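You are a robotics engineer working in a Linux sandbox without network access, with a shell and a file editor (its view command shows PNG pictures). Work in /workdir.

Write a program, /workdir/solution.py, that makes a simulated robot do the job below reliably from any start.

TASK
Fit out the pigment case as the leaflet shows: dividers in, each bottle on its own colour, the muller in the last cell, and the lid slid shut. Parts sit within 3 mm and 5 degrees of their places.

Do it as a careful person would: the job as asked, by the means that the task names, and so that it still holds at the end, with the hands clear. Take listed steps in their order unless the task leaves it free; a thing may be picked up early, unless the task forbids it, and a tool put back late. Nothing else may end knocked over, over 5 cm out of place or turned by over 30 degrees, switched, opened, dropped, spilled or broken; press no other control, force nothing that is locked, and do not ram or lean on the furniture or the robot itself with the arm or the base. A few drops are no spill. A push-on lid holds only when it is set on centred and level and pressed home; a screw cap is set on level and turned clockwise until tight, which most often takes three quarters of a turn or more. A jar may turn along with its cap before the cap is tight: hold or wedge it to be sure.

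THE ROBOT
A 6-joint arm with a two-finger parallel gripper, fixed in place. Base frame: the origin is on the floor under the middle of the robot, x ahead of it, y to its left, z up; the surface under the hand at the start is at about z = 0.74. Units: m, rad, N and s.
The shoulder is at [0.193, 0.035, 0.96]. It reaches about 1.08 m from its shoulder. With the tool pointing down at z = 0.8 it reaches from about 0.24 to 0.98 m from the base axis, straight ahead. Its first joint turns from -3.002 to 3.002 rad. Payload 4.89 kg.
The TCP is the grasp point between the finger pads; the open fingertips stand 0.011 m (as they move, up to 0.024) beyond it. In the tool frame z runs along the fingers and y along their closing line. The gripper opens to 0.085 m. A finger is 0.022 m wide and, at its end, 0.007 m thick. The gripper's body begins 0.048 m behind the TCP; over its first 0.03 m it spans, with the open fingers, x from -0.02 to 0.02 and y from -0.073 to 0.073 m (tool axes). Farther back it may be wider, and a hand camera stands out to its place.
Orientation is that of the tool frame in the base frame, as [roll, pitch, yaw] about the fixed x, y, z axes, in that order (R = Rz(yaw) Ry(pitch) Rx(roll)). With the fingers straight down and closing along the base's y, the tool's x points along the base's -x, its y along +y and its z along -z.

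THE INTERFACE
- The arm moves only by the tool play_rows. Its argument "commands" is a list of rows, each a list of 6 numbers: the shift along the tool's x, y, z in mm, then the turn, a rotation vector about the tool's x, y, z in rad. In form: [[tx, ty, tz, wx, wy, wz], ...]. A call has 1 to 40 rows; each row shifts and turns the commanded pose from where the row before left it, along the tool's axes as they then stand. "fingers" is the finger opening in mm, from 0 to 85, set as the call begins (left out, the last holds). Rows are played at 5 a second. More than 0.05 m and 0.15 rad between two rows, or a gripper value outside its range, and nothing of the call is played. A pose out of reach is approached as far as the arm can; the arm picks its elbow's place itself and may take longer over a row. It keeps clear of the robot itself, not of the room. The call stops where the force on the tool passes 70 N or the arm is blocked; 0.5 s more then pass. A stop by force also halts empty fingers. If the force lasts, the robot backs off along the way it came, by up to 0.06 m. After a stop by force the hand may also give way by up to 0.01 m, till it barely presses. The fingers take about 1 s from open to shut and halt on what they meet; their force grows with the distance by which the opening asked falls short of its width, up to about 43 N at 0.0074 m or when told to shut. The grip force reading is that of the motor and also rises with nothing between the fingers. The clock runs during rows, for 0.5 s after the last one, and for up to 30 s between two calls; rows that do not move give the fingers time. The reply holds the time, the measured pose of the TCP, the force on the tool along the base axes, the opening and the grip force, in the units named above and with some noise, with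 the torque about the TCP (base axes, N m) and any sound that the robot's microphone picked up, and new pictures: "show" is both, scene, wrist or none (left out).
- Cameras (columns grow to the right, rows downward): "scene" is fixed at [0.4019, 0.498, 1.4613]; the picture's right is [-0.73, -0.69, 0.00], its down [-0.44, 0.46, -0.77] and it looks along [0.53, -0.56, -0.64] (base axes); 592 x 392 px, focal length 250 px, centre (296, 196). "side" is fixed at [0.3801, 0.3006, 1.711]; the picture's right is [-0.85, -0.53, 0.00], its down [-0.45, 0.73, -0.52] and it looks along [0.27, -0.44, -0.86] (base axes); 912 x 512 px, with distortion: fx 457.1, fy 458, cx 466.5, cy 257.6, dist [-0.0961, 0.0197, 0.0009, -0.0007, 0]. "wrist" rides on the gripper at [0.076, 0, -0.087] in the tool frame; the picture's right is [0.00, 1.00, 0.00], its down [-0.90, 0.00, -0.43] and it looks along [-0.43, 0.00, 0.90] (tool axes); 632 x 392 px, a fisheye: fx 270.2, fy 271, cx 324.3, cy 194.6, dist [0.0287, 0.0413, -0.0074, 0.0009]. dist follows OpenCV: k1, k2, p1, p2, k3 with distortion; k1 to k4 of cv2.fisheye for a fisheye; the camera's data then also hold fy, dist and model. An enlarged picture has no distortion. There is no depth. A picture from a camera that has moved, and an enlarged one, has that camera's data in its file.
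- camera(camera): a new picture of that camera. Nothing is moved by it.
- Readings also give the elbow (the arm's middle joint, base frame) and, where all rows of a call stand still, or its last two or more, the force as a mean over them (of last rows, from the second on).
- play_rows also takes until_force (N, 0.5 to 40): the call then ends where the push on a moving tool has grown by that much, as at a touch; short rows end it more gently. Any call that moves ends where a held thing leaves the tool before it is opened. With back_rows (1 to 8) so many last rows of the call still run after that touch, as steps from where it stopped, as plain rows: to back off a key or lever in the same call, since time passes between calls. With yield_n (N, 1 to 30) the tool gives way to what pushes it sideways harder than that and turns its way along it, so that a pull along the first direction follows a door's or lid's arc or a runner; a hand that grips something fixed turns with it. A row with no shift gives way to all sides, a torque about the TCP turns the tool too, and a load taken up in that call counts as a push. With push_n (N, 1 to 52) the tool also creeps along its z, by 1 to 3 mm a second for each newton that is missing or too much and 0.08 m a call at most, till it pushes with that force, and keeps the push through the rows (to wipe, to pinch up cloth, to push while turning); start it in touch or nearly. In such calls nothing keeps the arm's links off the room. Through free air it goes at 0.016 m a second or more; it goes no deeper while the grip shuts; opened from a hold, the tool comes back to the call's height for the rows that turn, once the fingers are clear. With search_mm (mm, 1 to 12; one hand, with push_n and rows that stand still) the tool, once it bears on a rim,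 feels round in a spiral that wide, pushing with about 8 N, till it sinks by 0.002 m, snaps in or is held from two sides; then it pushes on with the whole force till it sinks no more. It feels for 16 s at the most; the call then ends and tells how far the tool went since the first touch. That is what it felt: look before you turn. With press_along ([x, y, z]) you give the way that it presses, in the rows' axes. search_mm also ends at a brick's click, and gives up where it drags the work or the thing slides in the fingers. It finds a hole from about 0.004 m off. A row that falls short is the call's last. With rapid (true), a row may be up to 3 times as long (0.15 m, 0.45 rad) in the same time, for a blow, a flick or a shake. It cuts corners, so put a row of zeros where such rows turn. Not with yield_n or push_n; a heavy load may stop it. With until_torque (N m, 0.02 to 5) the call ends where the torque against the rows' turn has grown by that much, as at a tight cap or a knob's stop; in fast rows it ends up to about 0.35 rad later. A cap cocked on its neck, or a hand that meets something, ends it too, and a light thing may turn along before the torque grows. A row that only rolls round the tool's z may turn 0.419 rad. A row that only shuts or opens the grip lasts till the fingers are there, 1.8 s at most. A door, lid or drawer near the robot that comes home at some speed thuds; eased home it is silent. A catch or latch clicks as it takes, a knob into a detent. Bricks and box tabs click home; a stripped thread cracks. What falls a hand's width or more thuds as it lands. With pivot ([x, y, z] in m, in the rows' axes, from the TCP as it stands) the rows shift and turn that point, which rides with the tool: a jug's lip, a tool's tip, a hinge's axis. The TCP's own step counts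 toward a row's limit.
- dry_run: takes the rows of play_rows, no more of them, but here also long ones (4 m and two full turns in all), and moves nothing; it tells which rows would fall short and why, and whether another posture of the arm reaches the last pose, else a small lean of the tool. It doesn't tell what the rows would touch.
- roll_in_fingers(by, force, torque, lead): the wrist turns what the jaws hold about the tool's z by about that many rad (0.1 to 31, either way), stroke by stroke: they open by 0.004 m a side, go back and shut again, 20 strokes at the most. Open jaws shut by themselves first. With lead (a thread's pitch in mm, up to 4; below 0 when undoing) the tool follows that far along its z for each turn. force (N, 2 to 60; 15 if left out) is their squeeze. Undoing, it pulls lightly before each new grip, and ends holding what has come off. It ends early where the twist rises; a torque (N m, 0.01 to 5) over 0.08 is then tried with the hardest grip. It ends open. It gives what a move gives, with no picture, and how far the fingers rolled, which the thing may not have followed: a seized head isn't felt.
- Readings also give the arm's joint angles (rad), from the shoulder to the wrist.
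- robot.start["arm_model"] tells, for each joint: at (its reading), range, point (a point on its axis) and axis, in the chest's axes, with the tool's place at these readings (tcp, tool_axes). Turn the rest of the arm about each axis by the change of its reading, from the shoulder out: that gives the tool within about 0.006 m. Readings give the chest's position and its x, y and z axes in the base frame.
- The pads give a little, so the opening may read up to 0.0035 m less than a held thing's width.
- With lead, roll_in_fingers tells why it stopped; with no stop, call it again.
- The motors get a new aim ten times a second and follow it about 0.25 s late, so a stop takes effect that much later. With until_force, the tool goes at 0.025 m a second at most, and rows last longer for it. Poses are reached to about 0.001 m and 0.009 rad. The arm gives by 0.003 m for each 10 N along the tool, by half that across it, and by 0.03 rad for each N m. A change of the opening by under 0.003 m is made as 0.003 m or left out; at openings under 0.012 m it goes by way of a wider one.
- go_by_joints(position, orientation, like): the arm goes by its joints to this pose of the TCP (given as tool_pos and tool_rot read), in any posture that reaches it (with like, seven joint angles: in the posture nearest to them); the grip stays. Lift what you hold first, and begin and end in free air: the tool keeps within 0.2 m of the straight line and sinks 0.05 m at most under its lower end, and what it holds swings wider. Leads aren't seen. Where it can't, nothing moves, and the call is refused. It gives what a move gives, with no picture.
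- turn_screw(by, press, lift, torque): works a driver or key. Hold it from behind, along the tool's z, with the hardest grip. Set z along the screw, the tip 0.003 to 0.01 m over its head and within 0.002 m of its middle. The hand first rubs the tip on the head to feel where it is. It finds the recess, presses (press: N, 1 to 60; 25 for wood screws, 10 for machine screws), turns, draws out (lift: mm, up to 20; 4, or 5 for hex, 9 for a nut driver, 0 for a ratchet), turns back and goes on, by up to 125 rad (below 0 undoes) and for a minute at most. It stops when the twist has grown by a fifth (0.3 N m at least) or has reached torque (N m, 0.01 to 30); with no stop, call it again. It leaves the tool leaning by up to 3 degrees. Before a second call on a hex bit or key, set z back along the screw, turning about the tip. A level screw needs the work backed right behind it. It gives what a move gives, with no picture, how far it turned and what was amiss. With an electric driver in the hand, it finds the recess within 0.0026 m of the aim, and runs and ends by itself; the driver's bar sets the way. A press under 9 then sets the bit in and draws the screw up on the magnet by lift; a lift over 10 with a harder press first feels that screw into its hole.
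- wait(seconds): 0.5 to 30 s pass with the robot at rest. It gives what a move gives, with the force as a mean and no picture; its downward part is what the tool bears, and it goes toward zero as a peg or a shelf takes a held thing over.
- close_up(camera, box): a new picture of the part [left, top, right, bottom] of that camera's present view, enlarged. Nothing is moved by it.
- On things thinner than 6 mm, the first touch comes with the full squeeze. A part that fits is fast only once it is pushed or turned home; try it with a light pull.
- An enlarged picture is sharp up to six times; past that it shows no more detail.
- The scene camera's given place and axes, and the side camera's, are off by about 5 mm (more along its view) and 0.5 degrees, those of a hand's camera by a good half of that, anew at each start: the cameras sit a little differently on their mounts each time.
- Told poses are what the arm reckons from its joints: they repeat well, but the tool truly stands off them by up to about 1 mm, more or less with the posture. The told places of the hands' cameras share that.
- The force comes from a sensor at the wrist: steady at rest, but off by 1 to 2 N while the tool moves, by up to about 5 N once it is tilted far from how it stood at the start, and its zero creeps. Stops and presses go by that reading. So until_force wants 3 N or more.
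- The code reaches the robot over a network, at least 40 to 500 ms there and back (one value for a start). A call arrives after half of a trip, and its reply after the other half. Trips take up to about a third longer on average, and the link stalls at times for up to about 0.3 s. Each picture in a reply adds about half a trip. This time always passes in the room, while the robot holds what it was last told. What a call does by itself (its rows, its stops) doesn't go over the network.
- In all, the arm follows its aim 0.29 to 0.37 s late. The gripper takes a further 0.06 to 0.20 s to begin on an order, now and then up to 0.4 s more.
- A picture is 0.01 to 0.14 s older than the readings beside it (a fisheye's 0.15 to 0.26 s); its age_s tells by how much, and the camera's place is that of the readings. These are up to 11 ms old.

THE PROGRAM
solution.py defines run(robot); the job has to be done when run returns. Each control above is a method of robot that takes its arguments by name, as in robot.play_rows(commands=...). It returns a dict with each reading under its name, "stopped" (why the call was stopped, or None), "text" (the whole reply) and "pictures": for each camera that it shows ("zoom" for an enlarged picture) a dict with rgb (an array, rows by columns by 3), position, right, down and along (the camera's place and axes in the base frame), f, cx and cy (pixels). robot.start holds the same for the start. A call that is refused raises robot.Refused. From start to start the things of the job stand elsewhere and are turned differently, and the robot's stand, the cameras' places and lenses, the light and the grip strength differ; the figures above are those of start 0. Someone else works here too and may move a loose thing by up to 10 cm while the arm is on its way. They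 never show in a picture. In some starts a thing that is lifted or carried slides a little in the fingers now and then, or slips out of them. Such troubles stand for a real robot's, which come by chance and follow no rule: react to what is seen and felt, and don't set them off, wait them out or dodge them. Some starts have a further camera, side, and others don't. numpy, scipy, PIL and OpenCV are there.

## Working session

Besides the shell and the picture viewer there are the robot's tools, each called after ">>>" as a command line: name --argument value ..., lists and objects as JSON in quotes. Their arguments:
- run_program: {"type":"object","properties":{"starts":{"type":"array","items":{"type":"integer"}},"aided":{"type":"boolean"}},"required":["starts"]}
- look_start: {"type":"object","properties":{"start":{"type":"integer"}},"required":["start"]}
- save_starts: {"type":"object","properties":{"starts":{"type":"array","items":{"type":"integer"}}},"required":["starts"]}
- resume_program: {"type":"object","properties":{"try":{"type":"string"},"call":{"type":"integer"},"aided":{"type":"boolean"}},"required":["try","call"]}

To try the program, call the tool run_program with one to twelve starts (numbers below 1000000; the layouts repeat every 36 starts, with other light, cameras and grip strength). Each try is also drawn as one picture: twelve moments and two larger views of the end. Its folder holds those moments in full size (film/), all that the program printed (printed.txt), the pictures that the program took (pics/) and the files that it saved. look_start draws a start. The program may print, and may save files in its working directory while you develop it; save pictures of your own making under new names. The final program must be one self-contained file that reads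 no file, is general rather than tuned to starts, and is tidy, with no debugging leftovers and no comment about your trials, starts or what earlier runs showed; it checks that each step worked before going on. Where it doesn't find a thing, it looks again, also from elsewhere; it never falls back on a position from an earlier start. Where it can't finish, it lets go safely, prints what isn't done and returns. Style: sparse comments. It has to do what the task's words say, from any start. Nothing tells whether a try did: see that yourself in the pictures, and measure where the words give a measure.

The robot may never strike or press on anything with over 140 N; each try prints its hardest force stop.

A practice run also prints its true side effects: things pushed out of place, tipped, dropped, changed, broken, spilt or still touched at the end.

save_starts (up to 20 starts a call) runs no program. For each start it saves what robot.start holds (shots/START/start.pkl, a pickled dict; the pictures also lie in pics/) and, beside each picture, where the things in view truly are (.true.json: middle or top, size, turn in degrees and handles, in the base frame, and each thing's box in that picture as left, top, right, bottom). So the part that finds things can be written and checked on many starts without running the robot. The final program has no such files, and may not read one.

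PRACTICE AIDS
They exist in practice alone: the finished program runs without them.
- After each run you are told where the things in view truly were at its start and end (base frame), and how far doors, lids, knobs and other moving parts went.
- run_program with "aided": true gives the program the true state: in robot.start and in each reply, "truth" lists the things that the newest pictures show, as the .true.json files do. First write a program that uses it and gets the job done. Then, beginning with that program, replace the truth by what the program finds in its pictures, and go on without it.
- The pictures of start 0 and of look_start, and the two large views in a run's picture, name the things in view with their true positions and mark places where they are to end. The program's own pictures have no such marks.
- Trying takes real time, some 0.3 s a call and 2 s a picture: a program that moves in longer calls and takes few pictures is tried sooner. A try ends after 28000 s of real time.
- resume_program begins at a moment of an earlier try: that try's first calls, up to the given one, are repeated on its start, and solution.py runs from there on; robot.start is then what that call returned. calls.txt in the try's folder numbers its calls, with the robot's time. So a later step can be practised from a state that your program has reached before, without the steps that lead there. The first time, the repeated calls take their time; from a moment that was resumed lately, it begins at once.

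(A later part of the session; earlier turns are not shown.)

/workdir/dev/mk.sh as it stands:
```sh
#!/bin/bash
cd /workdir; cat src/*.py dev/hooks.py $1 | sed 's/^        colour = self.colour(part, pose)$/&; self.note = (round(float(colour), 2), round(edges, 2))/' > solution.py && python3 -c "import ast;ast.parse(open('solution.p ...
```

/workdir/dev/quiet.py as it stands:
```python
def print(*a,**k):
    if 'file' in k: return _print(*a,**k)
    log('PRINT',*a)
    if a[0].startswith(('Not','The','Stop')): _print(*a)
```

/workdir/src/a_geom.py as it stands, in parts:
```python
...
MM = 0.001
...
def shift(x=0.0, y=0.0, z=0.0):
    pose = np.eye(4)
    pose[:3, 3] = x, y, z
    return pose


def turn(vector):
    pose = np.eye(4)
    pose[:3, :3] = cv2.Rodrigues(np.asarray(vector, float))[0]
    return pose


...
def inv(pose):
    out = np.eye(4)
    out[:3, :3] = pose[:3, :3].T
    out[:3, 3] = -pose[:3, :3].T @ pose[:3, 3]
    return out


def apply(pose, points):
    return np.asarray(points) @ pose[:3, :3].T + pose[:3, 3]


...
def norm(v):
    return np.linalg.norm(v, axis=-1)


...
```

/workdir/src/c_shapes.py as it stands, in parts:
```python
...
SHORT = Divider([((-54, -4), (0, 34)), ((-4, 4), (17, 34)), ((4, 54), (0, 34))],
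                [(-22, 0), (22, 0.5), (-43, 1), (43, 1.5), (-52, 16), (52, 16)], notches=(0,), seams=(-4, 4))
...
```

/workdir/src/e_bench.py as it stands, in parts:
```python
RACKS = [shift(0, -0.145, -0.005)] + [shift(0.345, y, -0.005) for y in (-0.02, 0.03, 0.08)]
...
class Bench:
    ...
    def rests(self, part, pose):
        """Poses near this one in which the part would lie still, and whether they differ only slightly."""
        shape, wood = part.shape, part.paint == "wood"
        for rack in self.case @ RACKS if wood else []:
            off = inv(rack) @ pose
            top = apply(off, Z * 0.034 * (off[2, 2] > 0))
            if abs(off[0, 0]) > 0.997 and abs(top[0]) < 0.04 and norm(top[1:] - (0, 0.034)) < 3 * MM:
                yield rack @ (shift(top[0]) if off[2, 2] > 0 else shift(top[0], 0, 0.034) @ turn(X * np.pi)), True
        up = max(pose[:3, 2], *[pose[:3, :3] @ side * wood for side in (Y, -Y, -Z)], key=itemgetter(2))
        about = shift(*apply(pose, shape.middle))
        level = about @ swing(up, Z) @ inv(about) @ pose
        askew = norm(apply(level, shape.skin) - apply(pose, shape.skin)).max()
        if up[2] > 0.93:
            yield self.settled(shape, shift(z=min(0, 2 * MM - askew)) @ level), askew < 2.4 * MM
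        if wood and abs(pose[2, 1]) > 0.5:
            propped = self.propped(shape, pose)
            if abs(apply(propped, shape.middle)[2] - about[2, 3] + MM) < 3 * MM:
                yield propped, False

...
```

```bash
cd /workdir && python3 - <<'E'
p='src/e_bench.py'; s=open(p).read()
old=s[s.index("        for rack in self.case @ RACKS if wood else []:"):s.index("        up = max(pose[:3, 2], *[pose")]
new='''        for slot in [part.home.pose, *RACKS] * wood:
            off, home = inv(self.case @ slot) @ pose, slot is part.home.pose
            top = apply(off, Z * 0.034 * (off[2, 2] > 0))
            if abs(off[0, 0]) > 0.997 and abs(top[0]) < 0.04 and norm(top[1:] - (0, 0.034)) < 3 * MM:
                upright = self.case @ slot @ shift(0 if home else top[0])
                inverted = off[2, 2] < 0 and not (home and shape is SHORT)
                yield upright @ shift(z=0.034) @ turn(X * np.pi) if inverted else upright, True
'''
open(p,'w').write(s.replace(old,new))
E
python3 dev/t138.py; cat dev/ev.sh; cat src/g_plan.py
```

```text
0.95840003490448 (0.5, 0.63) [-0.04  0.18 -0.    0.    0.   -9.01]
1.463 [ 0.9  -0.06  0.   -0.   -0.   -7.47] True
1.463 [ 0.9  -0.06  0.   -0.   -0.   -7.47] True
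1.436 [-0.18 -0.07 -0.   -0.    0.   -6.91] True
1.436 [-0.18 -0.07 -0.   -0.    0.   -6.91] True
1.42 [-0.18 -0.07 -0.   -0.    0.   -6.91] True
1.389 [-0.18 -0.07 -0.   -0.    0.   -6.91] True
1.382 [-0.18 -0.07 -0.   -0.    0.   -6.91] True
1.372 [-0.18 -0.07 -0.   -0.    0.   -6.91] True
1.367 [-0.18 -0.07 -0.   -0.    0.   -6.91] True
1.278 [-0.18 -0.07 -0.   -0.    0.   -6.91] True
1.276 [-0.18 -0.07 -0.   -0.    0.   -6.91] True
1.265 [-0.18 -0.07 -0.   -0.    0.   -6.91] True
#!/bin/bash
cd /workdir; export OMP_NUM_THREADS=1; python3 dev/t18.py 0 "$@" > /tmp/a.txt 2>&1 & python3 dev/t18.py 1 "$@" > /tmp/b.txt 2>&1; wait
cat /tmp/a.txt /tmp/b.txt | sort > /tmp/c.txt; cut -d' ' -f2 /tmp/c.txt | sort | uniq -c | tr '\n' ' '; echo; grep -v ' ok ' /tmp/c.txt | tr '\n' ';'; echo


RUN_UP = 0.006


def opening(width, extra=0.005):
    return max(width + extra, 0.014)


def on_track(pose, seat):
    """Whether a shift along its length is all that lies between an upright pose and a seat."""
    off = inv(seat) @ pose
    return norm(off[1:3, 3]) < 4 * MM and abs(off[0, 0]) > 0.998 and off[2, 2] > 0.98


def strain(bench, poses):
    """How awkward the first of these tool poses is, the more so if it has failed; infinite unless all are reached."""
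    arm, tool = bench.arm, poses[0]
    if tool[2, 2] > -0.35 or not all(arm.reaches(pose, 1.5 * MM) for pose in poses):
        return np.inf
    stretch, roll = arm.posture(tool)[:2]
    failures = sum((norm((tool - other).T) < [0.35, 0.35, 0.2, 0.015]).all() for other in bench.balked)
    return 0.1 * abs(roll) + 3 * (1 + tool[2, 2]) + 0.003 / (arm.length - stretch) + 0.5 * failures ** 3


def best_seat(bench, part, hold, gap, seats, limit=np.inf, back=0.0):
    """Of the seats, in all the ways the part can stand there, the easiest for a tool at hold in its frame."""
    trials = []
    for seat in seats:
        for pose in part.shape.alike(seat.pose):
            tool = bench.case @ pose @ hold
            if abs(tool[2, 1]) > (0.72 if back or part.racks or seat.rough else 0.06):
                continue
            poses = [tool, shift(z=4 * MM) @ bench.clear_of(seat, tool)] + [tool @ shift(z=-back)] * bool(back)
            cost = strain(bench, poses) + 3 * norm(tool[:3, 3] - part.last) + (pose[2, 2] < 0.99)
            trials.append((cost, poses, seat._replace(pose=pose)))
    best = None
    for cost, poses, seat in sorted(trials, key=first):
        if cost >= limit:
            break
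        total = cost
        for pose in poses:
            room = bench.clearance(pose, gap, part)
            total = max(total, cost + 0.012 / room - 0.8 if room > 1.2 * MM else np.inf)
            if total >= limit:
                break
        else:
            best, limit = seat, total
    return limit, best


def free_spots(bench, near, suits):
    """Three places far apart that suit, on the board or just before it, the handiest first."""
    rows = (-0.28, -0.25, *np.arange(-0.15, 0.05, 0.03))
    points = apply(bench.case, [(x, y, 0) for x in np.arange(-0.33, 0.3, 0.03) for y in rows])
    away = norm((points - bench.arm.base)[:, :2])
    chosen = []
    for point in points[np.argsort(norm(points - near) + 5 * np.abs(away - np.clip(away, 0.47, 0.76)))]:
        if len(chosen) < 3 and all(norm(point - spot) > 0.12 for spot in chosen) and suits(point):
            chosen.append(point)
    return chosen


def clearings(bench, part, near):
    """Places with room all round for the part and the fingers."""
    disc = np.concatenate([circle(Z * 0.02, r, 16)[0] for r in np.arange(0.01, part.shape.size + 0.02, 0.02)])
    return free_spots(bench, near, lambda point: bench.room(point + disc, part) > 0.02)


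def round_stopovers(bench, part, pose):
    shape = part.shape
    spots = clearings(bench, part, apply(pose, shape.middle))
    # Set down a little askew, it still settles on its foot.
    leans = [np.eye(4)] + [turn(Z * yaw * DEG) @ turn(Y * 15 * DEG) for yaw in range(0, 360, 30) if pose[2, 2] < 0.3]
    yield [bench.laid(shape, shift(*spot) @ lean)._replace(rough=False) for lean in leans for spot in spots]
    # Lying across the arm's direction it can be swung upright.
    lying = turn(Y * np.arccos(np.clip(pose[2, 2], -0.37, 0))) @ shift(*-shape.middle)
    yield [bench.laid(shape, shift(*spot) @ swing(X, bench.arm.outward(spot)) @ turn(Z * yaw * DEG) @ lying)
           for spot in spots for yaw in (-105, 105)]


def ladders(bench, part):
    """Seats on end against the case's outside, from which a divider can be taken by its faces."""
    shape = part.shape
    walls = (0, OUTER[1], RIM), (-90, OUTER[0], RIM), (90, OUTER[0], SILL)
    for (yaw, away, top), end in itertools.product(walls, (-90, 90)):
        foot = turn(Z * yaw * DEG) @ shift(0, -away - (top - BOARD) * np.tan(10 * DEG) - 2.5 * MM, BOARD)
        pose = foot @ turn(-X * 7 * DEG) @ shift(z=shape.half) @ turn(Y * end * DEG) @ shift(*-shape.middle)
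        grasps = [grasp for grasp in shape.grasps if grasp.width < 0.01 and grasp.use == "fit" and grasp.pose[2, 2] < 0]
        if bench.admits(part, bench.case @ pose, MM) and any(takings(bench, part, bench.case @ pose, grasps)):
            yield Seat(pose, rough=True)


def sawn_stopovers(bench, part, pose):
    shape, case, middle = part.shape, bench.case, apply(pose, part.shape.middle)
    free = [seat for seat in part.racks if bench.admits(part, case @ seat.pose, MM)]
    yield from ([seat] for seat in free if not on_track(pose, case @ seat.pose))
    if shape is SHORT:
        yield [seat._replace(pose=seat.pose @ shift(-0.06)) for seat in free if on_track(pose, case @ seat.pose)]
    if shape is not LID:
        for seat in ladders(bench, part):
            yield [seat] if norm(apply(case @ seat.pose, shape.middle) - middle) > 0.03 else []
        seats = []
        for yaw, side in itertools.product((0, 90), (-90, 90)):
            flat = placed(case, 0) @ turn(Z * yaw * DEG) @ turn(X * side * DEG) @ shift(*-shape.middle)
            above = apply(flat, shape.skin) + Z * 0.015
            spots = free_spots(bench, middle,
                               lambda point: norm(point - middle) > 0.06 and bench.room(point + above, part) > 0.02)
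            seats += [bench.laid(shape, shift(*spot) @ flat, 4 * MM) for spot in spots]
        yield seats


def stopovers(bench, part, pose):
    """Lists of seats where the part can be set down to be taken anew, the most useful first."""
    return (sawn_stopovers if part.racks else round_stopovers)(bench, part, pose)


def takings(bench, part, pose, grasps):
    """The ways to take the part at a pose: their cost, grasp, opening and the pose that the grasp refers to."""
    here = [Seat(inv(bench.case) @ pose)]
    for grasp in grasps:
        limit = np.inf
        for gap, dislike in ((opening(grasp.width, 0.018), 0), (opening(grasp.width, 0.008), 1.5)):
            limit, seat = best_seat(bench, part, grasp.pose, gap, here, limit - dislike, 0.02)
            if seat:
                yield grasp.cost + dislike + limit, grasp, gap, bench.case @ seat.pose


def plan(bench, part, start):
    """The grasp, the opening for it, the part's pose that it refers to and the seat to bring it to, or None."""
    part.last = apply(start, part.shape.middle)
    starts = sorted(takings(bench, part, start, part.shape.grasps_at(start)), key=first)
    for seats in itertools.chain([[part.home]], stopovers(bench, part, start)) if starts else []:
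        best, least = None, np.inf
        for cost, grasp, gap, pose in starts:
            if cost < least:
                suited = [seat for seat in seats if grasp.use == "fit"
                          or (seat.rough if grasp.use == "lay" else on_track(pose, bench.case @ seat.pose))]
                more, seat = best_seat(bench, part, grasp.pose, opening(grasp.width), suited, least - cost)
                if seat:
                    best, least = (grasp, gap, pose, seat), cost + more
        if best:
            return best
    return None


def cheapest_path(toll, is_goal, farthest=45):
    """The cells of a grid from (0, 0) to a goal, or None. toll gives a cell's price, infinite if it is barred."""
    queue, tolls = [(0, [(0, 0)])], {(0, 0): 0}
    while queue:
        cost, path = heapq.heappop(queue)
        if len(path) > 3 and is_goal(path[-1]):
            return path
        for x, y in itertools.product((-1, 0, 1), repeat=2):
            cell = path[-1][0] + x, path[-1][1] + y
            if cell not in tolls and len(path) < farthest:
                tolls[cell] = toll(cell)
                if tolls[cell] < np.inf:
                    heapq.heappush(queue, (cost + np.hypot(x, y) * tolls[cell], path + [cell]))
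    return None


def poker(arm, point, tilt, yaw):
    """Shut fingers with their lowest corner level with a point, leaning outward by so many degrees."""
    tool = shift(*point) @ turn(np.cross(arm.outward(point), Z) * tilt * DEG) @ down(yaw)
    return tool @ shift(z=-fingertip(0) - 0.011 * np.tan(tilt * DEG))


def tolls_for(bench, part):
    """The price of a place that the part and shut fingers are shifted to together: higher where it is tight."""
    skin = apply(part.pose, part.shape.skin) + Z * 2 * MM
    overlap = min(0, bench.room(skin, part)) - 1.5 * MM

    def toll(tool, way):
        room, tool = bench.room(apply(way, skin), part, 2 * MM), way @ tool
        free = room > overlap and bench.arm.reaches(tool) and bench.clearance(tool, 0, part) > 1.2 * MM
        return 7 - 3 * room / MM if free else np.inf

    return toll


def plan_drag(bench, part):
    """For a part that cannot be taken: where shut fingers press on it and shifts to where it can, or None."""
    arm, shape, toll = bench.arm, part.shape, tolls_for(bench, part)
    skin, axis = apply(part.pose, shape.skin), part.pose[:3, 0 if part.racks else 2]
    yaw, top = np.arctan2(axis[1], axis[0]), skin[skin[:, 2] > skin[:, 2].max() - 0.004].mean(0)
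    if part.racks and abs(part.pose[2, 1]) > 0.7:
        top = part.middle + Z * 0.005 - 0.025 * part.pose[2, 2] * part.pose[:3, 2] * (X + Y)

    def way(cell):
        return shift(*bench.case[:3, :2] @ cell * 6 * MM)

    @lru_cache(maxsize=None)
    def roomy(cell):
        points = apply(bench.rested(shape, way(cell) @ part.pose), shape.skin) + Z * 0.006
        astride = shift(*points.mean(0)[:2], points[:, 2].min() + fingertip(0.06))
        return bench.room(points, part) > 0.004 and any(
            arm.reaches(tool, 0.01) and bench.clearance(tool, 0.06, part) > 0.004
            for tool in (astride @ down(yaw), astride @ down(yaw + np.pi)))

    @lru_cache(maxsize=None)
    def takeable(cell):
        return cell[0] % 5 == cell[1] % 2 == 0 and np.hypot(*cell) < 12 and plan(bench, part, way(cell) @ part.pose)

    presses = []
    for x, tilt, spin in itertools.product((0, -0.035, 0.035) if part.racks else (0,), range(0, 50, 12), range(4)):
        tool = poker(arm, top + axis * x, tilt, yaw + spin * 90 * DEG)
        if toll(tool, np.eye(4)) < np.inf:
            presses.append((30 * abs(x) + strain(bench, [tool]), tool))
    for is_goal, (_, tool) in itertools.product((roomy, takeable), sorted(presses, key=first)[:12]):
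        if path := cheapest_path(lambda cell: toll(tool, way(cell)), is_goal):
            return tool, [way(cell) for cell in path]
    return None


def pushers(bench, part, point, along, toll):
    """Shut fingers just behind a point of the part, with how awkward each is."""
    for aside, tilt, spin in itertools.product((0, -0.006, 0.006), range(0, 50, 12), range(4)):
        yaw = np.arctan2(along[1], along[0]) + spin * 90 * DEG
        tool = poker(bench.arm, point + aside * np.cross(Z, along), tilt, yaw)
        while part.shape.distance(apply(inv(part.pose) @ tool, hand_points(0))).min() < 1.5 * MM:
            tool = shift(*-2 * MM * along) @ tool
        start = shift(*-RUN_UP * along) @ tool
        if norm(apply(tool, Z * fingertip(0)) - point) < 0.025 and toll(start, np.eye(4)) < np.inf:
            yield 200 * abs(aside) + strain(bench, [start]), tool


def plan_push(bench, part):
    """For a divider that cannot be taken: shut fingers behind it, and a shift along its length to where
    it can, or else across it off what it leans on. None if there is neither."""
    shape, toll, pushes = part.shape, tolls_for(bench, part), []
    for pose in shape.alike(part.pose):
        along = unit(pose[:3, 0] * (X + Y))
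        tools = list(pushers(bench, part, apply(pose, shape.middle - X * shape.half) - Z * MM, along, toll))
        for steps in range(1, 19):
            tools = [(cost, tool) for cost, tool in tools if toll(tool, shift(*along * steps * 0.01)) < np.inf]
            if tools and steps % 3 == 0 and plan(bench, part, shift(*along * (steps - 1) * 0.01) @ pose):
                pushes += [(cost + 0.2 * steps, tool, along * steps * 0.01) for cost, tool in tools]
                break
    uphill = part.pose[:3, 2] * np.sign(part.pose[2, 2])
    along = -unit(uphill * (X + Y))
    for x in (0, -0.02, 0.02) if 0.2 < uphill[2] < 0.9 else []:
        for cost, tool in pushers(bench, part, part.middle + x * part.pose[:3, 0] + uphill * 0.017, along, toll):
            if all(toll(tool, shift(*along * length)) < np.inf for length in (0.01, 0.02)):
                pushes.append((cost + 5 + 20 * abs(x), tool, along * 0.02))
    if not pushes:
        return None
    _, tool, way = min(pushes, key=first)
    return shift(*-RUN_UP * unit(way)) @ tool, [shift(*way + RUN_UP * unit(way))]
```

```bash
cd /workdir && timeout 570 dev/ev.sh 027 028; dev/mk.sh "dev/full.py dev/quiet.py"; cp -r src bak/src10
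```

```text
      1 far       1 flip       1 none       9 off     178 ok 
27_112:0278 off 10 -10 2.5;27_118:0486 flip 180 -180 0.6;28_113:0152 off 0 12 3.5;28_118:0133 off 127 -8 0.6;28_118:0156 off 128 -8 0.5;28_118:0193 off 131 8 1.6;28_120:0305 off 95 7 3.1;28_121:0092 off 3 24 6.8;28_121:0134 none 32 None 12.5;28_121:0229 off 32 27 9.7;28_121:0237 far 32 117 16.4;28_122:0118 off 105 -15 4.3;
```

>>> run_program --starts '[147,148,149,150,151,152,153,154,155,156,157,158]' --aided true

```text
start 147: the program ran to its end; ended at 913 s after 401 calls; force stops 0; side effects: none; picture: runs/032_start147/film.png
truly, at the start (base frame, m): long divider middle [0.704, -0.17, 0.772], turned -90.0 degrees; short divider middle [0.929, -0.515, 0.772], turned -90.0 degrees; short divider middle [0.879, -0.515, 0.772], turned -90.0 degrees; short divider middle [0.829, -0.515, 0.772], turned -90.0 degrees; ultramarine bottle middle [0.608, 0.159, 0.761], turned -100.0 degrees; malachite bottle middle [0.834, 0.11, 0.778], turned -10.0 degrees; yellow ochre bottle middle [0.796, 0.256, 0.76], turned -171.0 degrees; cinnabar bottle middle [0.677, 0.015, 0.778], turned 14.0 degrees; vine black bottle middle [0.869, 0.194, 0.778], turned 69.0 degrees; chalk white bottle middle [0.736, 0.092, 0.778], turned -167.0 degrees; violet earth bottle middle [0.954, 0.055, 0.778], turned 2.0 degrees; stone muller middle [0.758, 0.006, 0.778], turned -11.0 degrees; sliding lid middle [0.729, -0.46, 0.773], turned -90.0 degrees; pigment case middle [0.849, -0.17, 0.79], turned -90.0 degrees; pigment case work board middle [0.809, -0.2, 0.752], turned -90.0 degrees
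truly, at the end (base frame, m): long divider middle [0.849, -0.169, 0.777], turned 90.0 degrees; short divider middle [0.849, -0.222, 0.777], turned 180.0 degrees; short divider middle [0.849, -0.169, 0.777], turned 0.0 degrees; short divider middle [0.85, -0.116, 0.777], turned 180.0 degrees; ultramarine bottle middle [0.875, -0.09, 0.786], turned 38.0 degrees; malachite bottle middle [0.876, -0.143, 0.786], turned -6.0 degrees; yellow ochre bottle middle [0.876, -0.196, 0.786], turned 37.0 degrees; cinnabar bottle middle [0.875, -0.249, 0.786], turned -22.0 degrees; vine black bottle middle [0.823, -0.09, 0.786], turned 14.0 degrees; chalk white bottle middle [0.822, -0.143, 0.786], turned -156.0 degrees; violet earth bottle middle [0.822, -0.196, 0.786], turned 9.0 degrees; stone muller middle [0.823, -0.249, 0.786], turned 44.0 degrees; sliding lid middle [0.85, -0.173, 0.829], turned -90.0 degrees; pigment case middle [0.849, -0.169, 0.79], turned -90.0 degrees; pigment case leaflet middle [1.069, -0.2, 0.873], turned -90.0 degrees; pigment case work board middle [0.809, -0.2, 0.752], turned -90.0 degrees
The case is fitted out and shut.

start 148: the program ran to its end; ended at 870 s after 373 calls; force stops 0; side effects: none; picture: runs/032_start148/film.png
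truly, at the start (base frame, m): long divider middle [0.554, -0.17, 0.772], turned -90.0 degrees; short divider middle [0.779, -0.515, 0.772], turned -90.0 degrees; short divider middle [0.729, -0.515, 0.772], turned -90.0 degrees; short divider middle [0.679, -0.515, 0.772], turned -90.0 degrees; ultramarine bottle middle [0.604, 0.012, 0.778], turned -159.0 degrees; malachite bottle middle [0.644, 0.143, 0.778], turned 177.0 degrees; yellow ochre bottle middle [0.538, -0.024, 0.778], turned -4.0 degrees; cinnabar bottle middle [0.488, -0.234, 0.771], turned -135.0 degrees; vine black bottle middle [0.512, 0.103, 0.778], turned -35.0 degrees; chalk white bottle middle [0.794, 0.194, 0.778], turned 151.0 degrees; violet earth bottle middle [0.759, 0.085, 0.778], turned -90.0 degrees; stone muller middle [0.449, 0.195, 0.757], turned -58.0 degrees; sliding lid middle [0.579, -0.46, 0.773], turned -90.0 degrees
truly, at the end (base frame, m): long divider middle [0.7, -0.169, 0.777], turned 90.0 degrees; short divider middle [0.7, -0.222, 0.777], turned 180.0 degrees; short divider middle [0.7, -0.169, 0.777], turned 180.0 degrees; short divider middle [0.7, -0.116, 0.777], turned 180.0 degrees; ultramarine bottle middle [0.727, -0.089, 0.786], turned -102.0 degrees; malachite bottle middle [0.727, -0.143, 0.786], turned 180.0 degrees; yellow ochre bottle middle [0.726, -0.196, 0.786], turned 21.0 degrees; cinnabar bottle middle [0.726, -0.248, 0.786], turned -18.0 degrees; vine black bottle middle [0.673, -0.09, 0.786], turned -86.0 degrees; chalk white bottle middle [0.673, -0.142, 0.786], turned -121.0 degrees; violet earth bottle middle [0.673, -0.196, 0.786], turned -93.0 degrees; stone muller middle [0.673, -0.249, 0.786], turned -7.0 degrees; sliding lid middle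 [0.7, -0.173, 0.829], turned -90.0 degrees; pigment case middle [0.7, -0.169, 0.79], turned -90.0 degrees; pigment case leaflet middle [0.919, -0.2, 0.873], turned -90.0 degrees; pigment case work board middle [0.659, -0.2, 0.752], turned -90.0 degrees
The case is fitted out and shut.

start 149: the program ran to its end; ended at 1050 s after 441 calls; force stops 0; side effects: none; picture: runs/032_start149/film.png
truly, at the start (base frame, m): long divider middle [0.654, -0.22, 0.772], turned -90.0 degrees; short divider middle [0.879, -0.565, 0.772], turned -90.0 degrees; short divider middle [0.829, -0.565, 0.772], turned -90.0 degrees; short divider middle [0.779, -0.565, 0.772], turned -90.0 degrees; ultramarine bottle middle [0.557, 0.02, 0.761], turned -88.0 degrees; malachite bottle middle [0.869, 0.211, 0.76], turned -7.0 degrees; yellow ochre bottle middle [0.793, 0.103, 0.778], turned 131.0 degrees; cinnabar bottle middle [0.556, -0.127, 0.76], turned 103.0 degrees; vine black bottle middle [0.774, -0.043, 0.778], turned -134.0 degrees; chalk white bottle middle [0.553, -0.046, 0.76], turned 123.0 degrees; violet earth bottle middle [0.908, 0.037, 0.778], turned -150.0 degrees; stone muller middle [0.611, 0.137, 0.778], turned -45.0 degrees; sliding lid middle [0.679, -0.51, 0.773], turned -90.0 degrees
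truly, at the end (base frame, m): long divider middle [0.799, -0.22, 0.777], turned 90.0 degrees; short divider middle [0.799, -0.273, 0.777], turned 179.0 degrees; short divider middle [0.799, -0.219, 0.777], turned 179.0 degrees; short divider middle [0.799, -0.166, 0.777], turned 0.0 degrees; ultramarine bottle middle [0.826, -0.141, 0.786], turned 112.0 degrees; malachite bottle middle [0.826, -0.193, 0.786], turned -51.0 degrees; yellow ochre bottle middle [0.825, -0.246, 0.786], turned 133.0 degrees; cinnabar bottle middle [0.825, -0.299, 0.786], turned -91.0 degrees; vine black bottle middle [0.773, -0.14, 0.786], turned 161.0 degrees; chalk white bottle middle [0.773, -0.193, 0.786], turned 106.0 degrees; violet earth bottle middle [0.773, -0.245, 0.786], turned -149.0 degrees; stone muller middle [0.773, -0.299, 0.786], turned 2.0 degrees; sliding lid middle [0.8, -0.223, 0.829], turned -90.0 degrees; pigment case middle [0.799, -0.219, 0.79], turned -90.0 degrees; pigment case leaflet middle [1.019, -0.25, 0.873], turned -90.0 degrees; pigment case work board middle [0.759, -0.25, 0.752], turned -90.0 degrees
The case is fitted out and shut.

start 150: the program ran to its end; ended at 882 s after 369 calls; force stops 0; side effects: none; picture: runs/032_start150/film.png
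truly, at the start (base frame, m): long divider middle [0.378, -0.477, 0.772], turned -135.0 degrees; short divider middle [0.293, -0.88, 0.772], turned -135.0 degrees; short divider middle [0.257, -0.844, 0.772], turned -135.0 degrees; short divider middle [0.222, -0.809, 0.772], turned -135.0 degrees; ultramarine bottle middle [0.519, -0.325, 0.778], turned 126.0 degrees; malachite bottle middle [0.634, -0.491, 0.778], turned 130.0 degrees; yellow ochre bottle middle [0.607, -0.187, 0.778], turned 171.0 degrees; cinnabar bottle middle [0.556, -0.426, 0.778], turned 13.0 degrees; vine black bottle middle [0.728, -0.518, 0.771], turned -133.0 degrees; chalk white bottle middle [0.509, -0.2, 0.76], turned 59.0 degrees; violet earth bottle middle [0.768, -0.434, 0.778], turned 6.0 degrees; stone muller middle [0.639, -0.378, 0.778], turned -135.0 degrees; sliding lid middle [0.19, -0.699, 0.773], turned -135.0 degrees
truly, at the end (base frame, m): long divider middle [0.481, -0.58, 0.777], turned 45.0 degrees; short divider middle [0.444, -0.617, 0.777], turned 135.0 degrees; short divider middle [0.482, -0.58, 0.777], turned 135.0 degrees; short divider middle [0.518, -0.542, 0.777], turned 135.0 degrees; ultramarine bottle middle [0.554, -0.542, 0.786], turned -7.0 degrees; malachite bottle middle [0.519, -0.58, 0.786], turned 84.0 degrees; yellow ochre bottle middle [0.481, -0.617, 0.786], turned 164.0 degrees; cinnabar bottle middle [0.444, -0.655, 0.786], turned -6.0 degrees; vine black bottle middle [0.519, -0.504, 0.786], turned 46.0 degrees; chalk white bottle middle [0.481, -0.542, 0.786], turned 107.0 degrees; violet earth bottle middle [0.444, -0.58, 0.786], turned 10.0 degrees; stone muller middle [0.408, -0.616, 0.786], turned -98.0 degrees; sliding lid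 middle [0.479, -0.583, 0.829], turned -135.0 degrees; pigment case middle [0.481, -0.579, 0.79], turned -135.0 degrees; pigment case leaflet middle [0.614, -0.756, 0.873], turned -135.0 degrees; pigment case work board middle [0.431, -0.572, 0.752], turned -135.0 degrees
The case is fitted out and shut.

start 151: the program ran to its end; ended at 896 s after 350 calls; force stops 0; side effects: none; picture: runs/032_start151/film.png
truly, at the start (base frame, m): long divider middle [0.604, -0.17, 0.772], turned -90.0 degrees; short divider middle [0.829, -0.515, 0.772], turned -90.0 degrees; short divider middle [0.779, -0.515, 0.772], turned -90.0 degrees; short divider middle [0.729, -0.515, 0.772], turned -90.0 degrees; ultramarine bottle middle [0.505, 0.027, 0.76], turned 95.0 degrees; malachite bottle middle [0.809, 0.01, 0.778], turned -90.0 degrees; yellow ochre bottle middle [0.881, 0.095, 0.771], turned 163.0 degrees; cinnabar bottle middle [0.655, 0.027, 0.778], turned 13.0 degrees; vine black bottle middle [0.735, -0.012, 0.778], turned -11.0 degrees; chalk white bottle middle [0.647, 0.248, 0.761], turned -4.0 degrees; violet earth bottle middle [0.718, 0.179, 0.778], turned -21.0 degrees; stone muller middle [0.882, 0.195, 0.771], turned 86.0 degrees; sliding lid middle [0.629, -0.46, 0.773], turned -90.0 degrees
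truly, at the end (base frame, m): long divider middle [0.749, -0.17, 0.777], turned 90.0 degrees; short divider middle [0.749, -0.223, 0.777], turned 0.0 degrees; short divider middle [0.749, -0.17, 0.777], turned 0.0 degrees; short divider middle [0.75, -0.117, 0.777], turned 0.0 degrees; ultramarine bottle middle [0.776, -0.09, 0.786], turned -106.0 degrees; malachite bottle middle [0.776, -0.144, 0.786], turned -89.0 degrees; yellow ochre bottle middle [0.776, -0.196, 0.786], turned 178.0 degrees; cinnabar bottle middle [0.776, -0.25, 0.786], turned -19.0 degrees; vine black bottle middle [0.723, -0.091, 0.786], turned -106.0 degrees; chalk white bottle middle [0.722, -0.144, 0.786], turned 128.0 degrees; violet earth bottle middle [0.723, -0.196, 0.786], turned -32.0 degrees; stone muller middle [0.723, -0.249, 0.786], turned -51.0 degrees; sliding lid middle [0.748, -0.173, 0.829], turned -90.0 degrees; pigment case middle [0.749, -0.17, 0.79], turned -90.0 degrees; pigment case leaflet middle [0.969, -0.2, 0.873], turned -90.0 degrees; pigment case work board middle [0.709, -0.2, 0.752], turned -90.0 degrees
The case is fitted out and shut.

start 152: the program ran to its end; ended at 806 s after 337 calls; force stops 0; side effects: none; picture: runs/032_start152/film.png
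truly, at the start (base frame, m): long divider middle [0.554, -0.12, 0.772], turned -90.0 degrees; short divider middle [0.779, -0.465, 0.772], turned -90.0 degrees; short divider middle [0.729, -0.465, 0.772], turned -90.0 degrees; short divider middle [0.679, -0.465, 0.772], turned -90.0 degrees; ultramarine bottle middle [0.519, 0.132, 0.778], turned -19.0 degrees; malachite bottle middle [0.604, 0.111, 0.778], turned -103.0 degrees; yellow ochre bottle middle [0.693, 0.301, 0.761], turned -15.0 degrees; cinnabar bottle middle [0.549, 0.049, 0.778], turned -87.0 degrees; vine black bottle middle [0.83, 0.238, 0.771], turned 117.0 degrees; chalk white bottle middle [0.568, 0.229, 0.778], turned 61.0 degrees; violet earth bottle middle [0.795, 0.162, 0.778], turned -155.0 degrees; stone muller middle [0.691, 0.155, 0.778], turned -143.0 degrees; sliding lid middle [0.579, -0.41, 0.773], turned -90.0 degrees
truly, at the end (base frame, m): long divider middle [0.699, -0.119, 0.777], turned 90.0 degrees; short divider middle [0.699, -0.172, 0.777], turned 180.0 degrees; short divider middle [0.699, -0.119, 0.777], turned 180.0 degrees; short divider middle [0.699, -0.066, 0.777], turned 180.0 degrees; ultramarine bottle middle [0.726, -0.04, 0.786], turned 21.0 degrees; malachite bottle middle [0.726, -0.092, 0.786], turned -103.0 degrees; yellow ochre bottle middle [0.726, -0.145, 0.786], turned -24.0 degrees; cinnabar bottle middle [0.725, -0.198, 0.786], turned -130.0 degrees; vine black bottle middle [0.672, -0.039, 0.786], turned -107.0 degrees; chalk white bottle middle [0.672, -0.093, 0.786], turned 45.0 degrees; violet earth bottle middle [0.672, -0.145, 0.786], turned -163.0 degrees; stone muller middle [0.672, -0.198, 0.786], turned -106.0 degrees; sliding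 lid middle [0.699, -0.123, 0.829], turned -90.0 degrees; pigment case middle [0.698, -0.119, 0.79], turned -90.0 degrees; pigment case leaflet middle [0.919, -0.15, 0.873], turned -90.0 degrees; pigment case work board middle [0.659, -0.15, 0.752], turned -90.0 degrees
The case is fitted out and shut.

start 153: the program ran to its end; ended at 769 s after 332 calls; force stops 0; side effects: none; picture: runs/032_start153/film.png
truly, at the start (base frame, m): long divider middle [0.413, -0.512, 0.772], turned -135.0 degrees; short divider middle [0.328, -0.915, 0.772], turned -135.0 degrees; short divider middle [0.293, -0.88, 0.772], turned -135.0 degrees; short divider middle [0.257, -0.844, 0.772], turned -135.0 degrees; ultramarine bottle middle [0.695, -0.369, 0.778], turned 103.0 degrees; malachite bottle middle [0.508, -0.265, 0.76], turned -117.0 degrees; yellow ochre bottle middle [0.604, -0.229, 0.772], turned 19.0 degrees; cinnabar bottle middle [0.651, -0.507, 0.778], turned 48.0 degrees; vine black bottle middle [0.641, -0.423, 0.778], turned -177.0 degrees; chalk white bottle middle [0.547, -0.394, 0.778], turned -8.0 degrees; violet earth bottle middle [0.784, -0.534, 0.771], turned -129.0 degrees; stone muller middle [0.786, -0.334, 0.772], turned 12.0 degrees; sliding lid middle [0.225, -0.735, 0.773], turned -135.0 degrees; pigment case work board middle [0.466, -0.608, 0.752], turned -135.0 degrees; pigment case middle [0.515, -0.615, 0.79], turned -135.0 degrees
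truly, at the end (base frame, m): long divider middle [0.516, -0.614, 0.777], turned 45.0 degrees; short divider middle [0.479, -0.652, 0.777], turned 135.0 degrees; short divider middle [0.516, -0.614, 0.777], turned 135.0 degrees; short divider middle [0.553, -0.577, 0.777], turned 135.0 degrees; ultramarine bottle middle [0.591, -0.577, 0.786], turned 137.0 degrees; malachite bottle middle [0.554, -0.614, 0.786], turned 81.0 degrees; yellow ochre bottle middle [0.516, -0.652, 0.786], turned 1.0 degrees; cinnabar bottle middle [0.478, -0.689, 0.786], turned 28.0 degrees; vine black bottle middle [0.553, -0.539, 0.786], turned 142.0 degrees; chalk white bottle middle [0.516, -0.577, 0.786], turned -2.0 degrees; violet earth bottle middle [0.478, -0.613, 0.786], turned 52.0 degrees; stone muller middle [0.442, -0.652, 0.786], turned 134.0 degrees; sliding lid middle [0.513, -0.617, 0.829], turned -135.0 degrees; pigment case middle [0.516, -0.614, 0.79], turned -135.0 degrees; pigment case leaflet middle [0.649, -0.791, 0.873], turned -135.0 degrees; pigment case work board middle [0.466, -0.608, 0.752], turned -135.0 degrees
The case is fitted out and shut.

start 154: the program ran to its end; ended at 1226 s after 486 calls; force stops 0; side effects: none; picture: runs/032_start154/film.png
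truly, at the start (base frame, m): long divider middle [0.704, -0.12, 0.772], turned -90.0 degrees; short divider middle [0.929, -0.465, 0.772], turned -90.0 degrees; short divider middle [0.879, -0.465, 0.772], turned -90.0 degrees; short divider middle [0.829, -0.465, 0.772], turned -90.0 degrees; ultramarine bottle middle [0.6, 0.186, 0.76], turned 88.0 degrees; malachite bottle middle [0.981, 0.159, 0.771], turned -81.0 degrees; yellow ochre bottle middle [0.818, 0.311, 0.76], turned -165.0 degrees; cinnabar bottle middle [0.744, 0.217, 0.778], turned -149.0 degrees; vine black bottle middle [0.858, 0.124, 0.778], turned 103.0 degrees; chalk white bottle middle [0.943, 0.242, 0.778], turned -85.0 degrees; violet earth bottle middle [0.743, -0.107, 0.778], turned 7.0 degrees; stone muller middle [0.67, 0.066, 0.778], turned -71.0 degrees; sliding lid middle [0.729, -0.41, 0.773], turned -90.0 degrees; pigment case work board middle [0.809, -0.15, 0.752], turned -90.0 degrees
truly, at the end (base frame, m): long divider middle [0.85, -0.12, 0.777], turned 90.0 degrees; short divider middle [0.851, -0.173, 0.777], turned -180.0 degrees; short divider middle [0.851, -0.12, 0.777], turned 180.0 degrees; short divider middle [0.851, -0.067, 0.777], turned 180.0 degrees; ultramarine bottle middle [0.877, -0.04, 0.786], turned -127.0 degrees; malachite bottle middle [0.877, -0.093, 0.786], turned -81.0 degrees; yellow ochre bottle middle [0.877, -0.146, 0.786], turned 100.0 degrees; cinnabar bottle middle [0.877, -0.2, 0.786], turned 159.0 degrees; vine black bottle middle [0.823, -0.04, 0.786], turned 56.0 degrees; chalk white bottle middle [0.824, -0.094, 0.786], turned -90.0 degrees; violet earth bottle middle [0.824, -0.146, 0.786], turned 26.0 degrees; stone muller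 middle [0.823, -0.2, 0.786], turned -20.0 degrees; sliding lid middle [0.851, -0.123, 0.829], turned -90.0 degrees; pigment case middle [0.85, -0.12, 0.79], turned -90.0 degrees; pigment case leaflet middle [1.069, -0.15, 0.873], turned -90.0 degrees; pigment case work board middle [0.809, -0.15, 0.752], turned -90.0 degrees
The case is fitted out and shut.

start 155: the program ran to its end; ended at 709 s after 303 calls; force stops 0; side effects: none; picture: runs/032_start155/film.png
truly, at the start (base frame, m): long divider middle [0.413, -0.512, 0.772], turned -135.0 degrees; short divider middle [0.328, -0.915, 0.772], turned -135.0 degrees; short divider middle [0.293, -0.88, 0.772], turned -135.0 degrees; short divider middle [0.257, -0.844, 0.772], turned -135.0 degrees; ultramarine bottle middle [0.527, -0.373, 0.778], turned 69.0 degrees; malachite bottle middle [0.676, -0.322, 0.778], turned 128.0 degrees; yellow ochre bottle middle [0.745, -0.392, 0.778], turned 133.0 degrees; cinnabar bottle middle [0.6, -0.479, 0.778], turned -152.0 degrees; vine black bottle middle [0.809, -0.433, 0.778], turned 179.0 degrees; chalk white bottle middle [0.627, -0.278, 0.778], turned 30.0 degrees; violet earth bottle middle [0.738, -0.477, 0.778], turned -135.0 degrees; stone muller middle [0.675, -0.413, 0.778], turned -135.0 degrees; sliding lid middle [0.226, -0.735, 0.773], turned -135.0 degrees; pigment case work board middle [0.466, -0.607, 0.752], turned -135.0 degrees; pigment case middle [0.515, -0.614, 0.79], turned -135.0 degrees
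truly, at the end (base frame, m): long divider middle [0.516, -0.615, 0.777], turned 45.0 degrees; short divider middle [0.479, -0.652, 0.777], turned 134.0 degrees; short divider middle [0.516, -0.614, 0.777], turned 135.0 degrees; short divider middle [0.554, -0.577, 0.777], turned 135.0 degrees; ultramarine bottle middle [0.591, -0.577, 0.786], turned 114.0 degrees; malachite bottle middle [0.554, -0.614, 0.786], turned 127.0 degrees; yellow ochre bottle middle [0.516, -0.652, 0.786], turned 138.0 degrees; cinnabar bottle middle [0.479, -0.689, 0.786], turned -142.0 degrees; vine black bottle middle [0.554, -0.54, 0.786], turned -155.0 degrees; chalk white bottle middle [0.516, -0.577, 0.786], turned 21.0 degrees; violet earth bottle middle [0.479, -0.615, 0.786], turned -143.0 degrees; stone muller middle [0.442, -0.652, 0.786], turned -89.0 degrees; sliding lid middle [0.513, -0.617, 0.829], turned -135.0 degrees; pigment case middle [0.516, -0.614, 0.79], turned -135.0 degrees; pigment case leaflet middle [0.65, -0.791, 0.873], turned -135.0 degrees; pigment case work board middle [0.466, -0.607, 0.752], turned -135.0 degrees
The case is fitted out and shut.

start 156: the program ran to its end; ended at 1107 s after 404 calls; force stops 0; side effects: none; picture: runs/032_start156/film.png
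truly, at the start (base frame, m): long divider middle [0.604, -0.27, 0.772], turned -90.0 degrees; short divider middle [0.829, -0.615, 0.772], turned -90.0 degrees; short divider middle [0.779, -0.615, 0.772], turned -90.0 degrees; short divider middle [0.729, -0.615, 0.772], turned -90.0 degrees; ultramarine bottle middle [0.643, -0.28, 0.778], turned -94.0 degrees; malachite bottle middle [0.881, 0.075, 0.771], turned 102.0 degrees; yellow ochre bottle middle [0.92, -0.034, 0.76], turned 124.0 degrees; cinnabar bottle middle [0.502, 0.059, 0.76], turned 47.0 degrees; vine black bottle middle [0.73, 0.048, 0.778], turned 104.0 degrees; chalk white bottle middle [0.634, 0.02, 0.778], turned 136.0 degrees; violet earth bottle middle [0.598, -0.051, 0.778], turned -14.0 degrees; stone muller middle [0.794, -0.065, 0.778], turned -136.0 degrees; sliding lid middle [0.629, -0.56, 0.773], turned -90.0 degrees; pigment case work board middle [0.709, -0.3, 0.752], turned -90.0 degrees; pigment case middle [0.749, -0.27, 0.79], turned -90.0 degrees
truly, at the end (base frame, m): long divider middle [0.749, -0.269, 0.777], turned 90.0 degrees; short divider middle [0.749, -0.322, 0.777], turned -180.0 degrees; short divider middle [0.75, -0.27, 0.777], turned -180.0 degrees; short divider middle [0.749, -0.216, 0.777], turned -180.0 degrees; ultramarine bottle middle [0.776, -0.19, 0.786], turned -7.0 degrees; malachite bottle middle [0.777, -0.243, 0.786], turned 102.0 degrees; yellow ochre bottle middle [0.776, -0.296, 0.786], turned 0.0 degrees; cinnabar bottle middle [0.775, -0.349, 0.786], turned -151.0 degrees; vine black bottle middle [0.723, -0.189, 0.786], turned 63.0 degrees; chalk white bottle middle [0.723, -0.243, 0.786], turned 142.0 degrees; violet earth bottle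 middle [0.723, -0.295, 0.786], turned 0.0 degrees; stone muller middle [0.724, -0.349, 0.786], turned -76.0 degrees; sliding lid middle [0.75, -0.273, 0.829], turned -90.0 degrees; pigment case middle [0.749, -0.269, 0.79], turned -90.0 degrees; pigment case leaflet middle [0.969, -0.3, 0.873], turned -90.0 degrees; pigment case work board middle [0.709, -0.3, 0.752], turned -90.0 degrees
The case is fitted out and shut.

start 157: the program ran to its end; ended at 975 s after 355 calls; force stops 0; side effects: none; picture: runs/032_start157/film.png
truly, at the start (base frame, m): long divider middle [0.704, -0.17, 0.772], turned -90.0 degrees; short divider middle [0.929, -0.515, 0.772], turned -90.0 degrees; short divider middle [0.879, -0.515, 0.772], turned -90.0 degrees; short divider middle [0.829, -0.515, 0.772], turned -90.0 degrees; ultramarine bottle middle [0.727, 0.004, 0.778], turned 122.0 degrees; malachite bottle middle [0.909, 0.01, 0.778], turned -90.0 degrees; yellow ochre bottle middle [0.792, 0.248, 0.761], turned -175.0 degrees; cinnabar bottle middle [0.747, 0.083, 0.778], turned -139.0 degrees; vine black bottle middle [0.91, 0.222, 0.771], turned -113.0 degrees; chalk white bottle middle [0.704, 0.173, 0.778], turned -18.0 degrees; violet earth bottle middle [0.89, 0.12, 0.778], turned -166.0 degrees; stone muller middle [0.834, 0.006, 0.778], turned -40.0 degrees; sliding lid middle [0.729, -0.46, 0.773], turned -90.0 degrees
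truly, at the end (base frame, m): long divider middle [0.849, -0.168, 0.777], turned 90.0 degrees; short divider middle [0.849, -0.221, 0.777], turned 180.0 degrees; short divider middle [0.85, -0.168, 0.777], turned 0.0 degrees; short divider middle [0.85, -0.115, 0.777], turned 180.0 degrees; ultramarine bottle middle [0.877, -0.09, 0.786], turned 177.0 degrees; malachite bottle middle [0.876, -0.143, 0.786], turned -88.0 degrees; yellow ochre bottle middle [0.876, -0.195, 0.786], turned 78.0 degrees; cinnabar bottle middle [0.876, -0.249, 0.786], turned 176.0 degrees; vine black bottle middle [0.823, -0.089, 0.786], turned -69.0 degrees; chalk white bottle middle [0.823, -0.143, 0.786], turned -16.0 degrees; violet earth bottle middle [0.823, -0.195, 0.786], turned -161.0 degrees; stone muller middle [0.823, -0.248, 0.786], turned -13.0 degrees; sliding lid middle [0.85, -0.173, 0.829], turned -90.0 degrees; pigment case middle [0.849, -0.169, 0.79], turned -90.0 degrees; pigment case leaflet middle [1.069, -0.2, 0.873], turned -90.0 degrees; pigment case work board middle [0.809, -0.2, 0.752], turned -90.0 degrees
The case is fitted out and shut.

start 158: the program ran to its end; ended at 1386 s after 571 calls; force stops 0; side effects: none; picture: runs/032_start158/film.png
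truly, at the start (base frame, m): long divider middle [0.704, -0.27, 0.772], turned -90.0 degrees; short divider middle [0.929, -0.615, 0.772], turned -90.0 degrees; short divider middle [0.879, -0.615, 0.772], turned -90.0 degrees; short divider middle [0.829, -0.615, 0.772], turned -90.0 degrees; ultramarine bottle middle [0.686, -0.094, 0.778], turned 155.0 degrees; malachite bottle middle [0.807, 0.089, 0.778], turned -178.0 degrees; yellow ochre bottle middle [0.609, 0.071, 0.761], turned 93.0 degrees; cinnabar bottle middle [0.596, -0.179, 0.76], turned -98.0 degrees; vine black bottle middle [0.881, 0.042, 0.778], turned 163.0 degrees; chalk white bottle middle [0.77, -0.092, 0.778], turned 37.0 degrees; violet earth bottle middle [0.882, -0.03, 0.778], turned 98.0 degrees; stone muller middle [0.782, -0.018, 0.778], turned -113.0 degrees; sliding lid middle [0.729, -0.56, 0.773], turned -90.0 degrees
truly, at the end (base frame, m): long divider middle [0.85, -0.27, 0.777], turned 90.0 degrees; short divider middle [0.85, -0.322, 0.777], turned 180.0 degrees; short divider middle [0.851, -0.27, 0.777], turned 0.0 degrees; short divider middle [0.85, -0.217, 0.777], turned 0.0 degrees; ultramarine bottle middle [0.876, -0.189, 0.786], turned -137.0 degrees; malachite bottle middle [0.878, -0.243, 0.786], turned -171.0 degrees; yellow ochre bottle middle [0.877, -0.296, 0.786], turned 69.0 degrees; cinnabar bottle middle [0.876, -0.349, 0.786], turned 167.0 degrees; vine black bottle middle [0.824, -0.19, 0.786], turned 124.0 degrees; chalk white bottle middle [0.823, -0.242, 0.786], turned 53.0 degrees; violet earth bottle middle [0.823, -0.296, 0.786], turned 116.0 degrees; stone muller middle [0.823, -0.349, 0.786], turned -53.0 degrees; sliding lid middle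 [0.85, -0.273, 0.829], turned -90.0 degrees; pigment case middle [0.85, -0.27, 0.79], turned -90.0 degrees; pigment case leaflet middle [1.069, -0.3, 0.873], turned -90.0 degrees; pigment case work board middle [0.809, -0.3, 0.752], turned -90.0 degrees
The case is fitted out and shut.
```

```bash
cd /workdir && cat src/*.py > solution.py; for d in runs/032_*; do echo "$d: $(grep PRINT $d/log.txt | sed 's/PRINT //' | tr '\n' ';')"; done; grep -h "PLAN drag\|PLAN push" runs/032_*/log.txt | wc -l; grep -h confirm1 runs/032_*/log.txt | awk '{for(i=1;i<=NF;i++) if($i ~ /^\(/){v=$(i-1); if(v<1.03) print; break}}' | cut -c1-150 | head -30
```

```text
runs/032_start147: [401] The case is fitted out and shut.;
runs/032_start148: [248] chalk white: stopped in row 8: the held thing left the tool; the commanded pose is now the measured one;[373] The case is fitted out and shut.;
runs/032_start149: [248] malachite: the grip missed;[441] The case is fitted out and shut.;
runs/032_start150: [184] ultramarine: stopped in row 4: the held thing left the tool; the commanded pose is now the measured one;[369] The case is fitted out and shut.;
runs/032_start151: [350] The case is fitted out and shut.;
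runs/032_start152: [337] The case is fitted out and shut.;
runs/032_start153: [239] vine black: it is not where it was;[332] The case is fitted out and shut.;
runs/032_start154: [86] long divider: the grip missed;[101] long divider: the grip missed;[142] short divider: stopped in row 6: the held thing left the tool; the commanded pose is now the measured one;[159] short divider: stopped in row 16: the held thing left the tool; the commanded pose is now the measured one;[255] short divider: stopped in row 6: the held thing left the tool; the commanded pose is now the measured one;[363] yellow ochre: stopped in row 8: the held thing left the tool; the commanded pose is now the measured one;[486] The case is fitted out and shut.;
runs/032_start155: [303] The case is fitted out and shut.;
runs/032_start156: [404] The case is fitted out and shut.;
runs/032_start157: [355] The case is fitted out and shut.;
runs/032_start158: [241] short divider: it does not go in;[343] short divider: the grip missed;[571] The case is fitted out and shut.;
0
[372]   confirm1 muller 0.98 (0.6, 0.62) at [ 79.9 -26.2  26. ] tilt 0.0 ERR [1.  0.5 0.2] ttilt 0
[346]   confirm1 muller 0.9 (0.52, 0.58) at [ 80.4 -26.3  26. ] tilt 0.0 ERR [ 0.8 -0.   0.3] ttilt 0
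[141]   confirm1 short divider 1.0 (0.5, 0.67) at [-0.1  0.3 17. ] tilt 0.0 ERR [ 0.8 -0.2 -0. ] ttilt 0
[414]   confirm1 cinnabar 1.02 (0.31, 0.91) at [79.9 26.1 26. ] tilt 0.0 ERR [ 0.8 -0.3 -0. ] ttilt 0
[414]   confirm1 muller 1.0 (0.55, 0.65) at [ 80.9 -25.9  26. ] tilt 0.0 ERR [ 0.7 -1.1 -0. ] ttilt 0
[258]   confirm1 cinnabar 1.01 (0.3, 0.96) at [79.2 27.1 26. ] tilt 0.0 ERR [ 0.4  0.2 -0.8] ttilt 0
[342]   confirm1 muller 0.94 (0.48, 0.62) at [ 78.8 -26.   26. ] tilt 0.0 ERR [-0.4 -1.  -0.8] ttilt 0
[304]   confirm1 muller 1.0 (0.59, 0.63) at [ 79.7 -26.7  26. ] tilt 0.0 ERR [ 0.5 -0.   0.3] ttilt 0
[306]   confirm1 muller 0.99 (0.49, 0.66) at [ 79.3 -26.5  26. ] tilt 0.0 ERR [0.7 0.4 0.3] ttilt 0
[239]   confirm1 vine black 0.0 (0.0, 0.06) at [-224.1  -46.7   18. ] tilt 0.0 ERR [  3.3 -86.4   0.7] ttilt 0
[307]   confirm1 muller 0.97 (0.51, 0.64) at [ 80.2 -25.6  26. ] tilt 0.0 ERR [ 0.3 -0.2  0.7] ttilt 0
[461]   confirm1 muller 0.96 (0.54, 0.62) at [ 80.6 -26.7  26. ] tilt 0.0 ERR [ 1.  -0.3  0.6] ttilt 0
[278]   confirm1 muller 0.98 (0.61, 0.62) at [ 79.7 -26.3  26. ] tilt 0.0 ERR [ 0.2 -0.6  0.2] ttilt 0
[266]   confirm1 cinnabar 0.94 (0.28, 0.96) at [79.8 27.  26. ] tilt 0.0 ERR [ 0.2  0.1 -0. ] ttilt 0
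[330]   confirm1 muller 0.98 (0.61, 0.61) at [ 80.2 -26.1  26. ] tilt 0.0 ERR [ 1.   0.2 -0. ] ttilt 0
```

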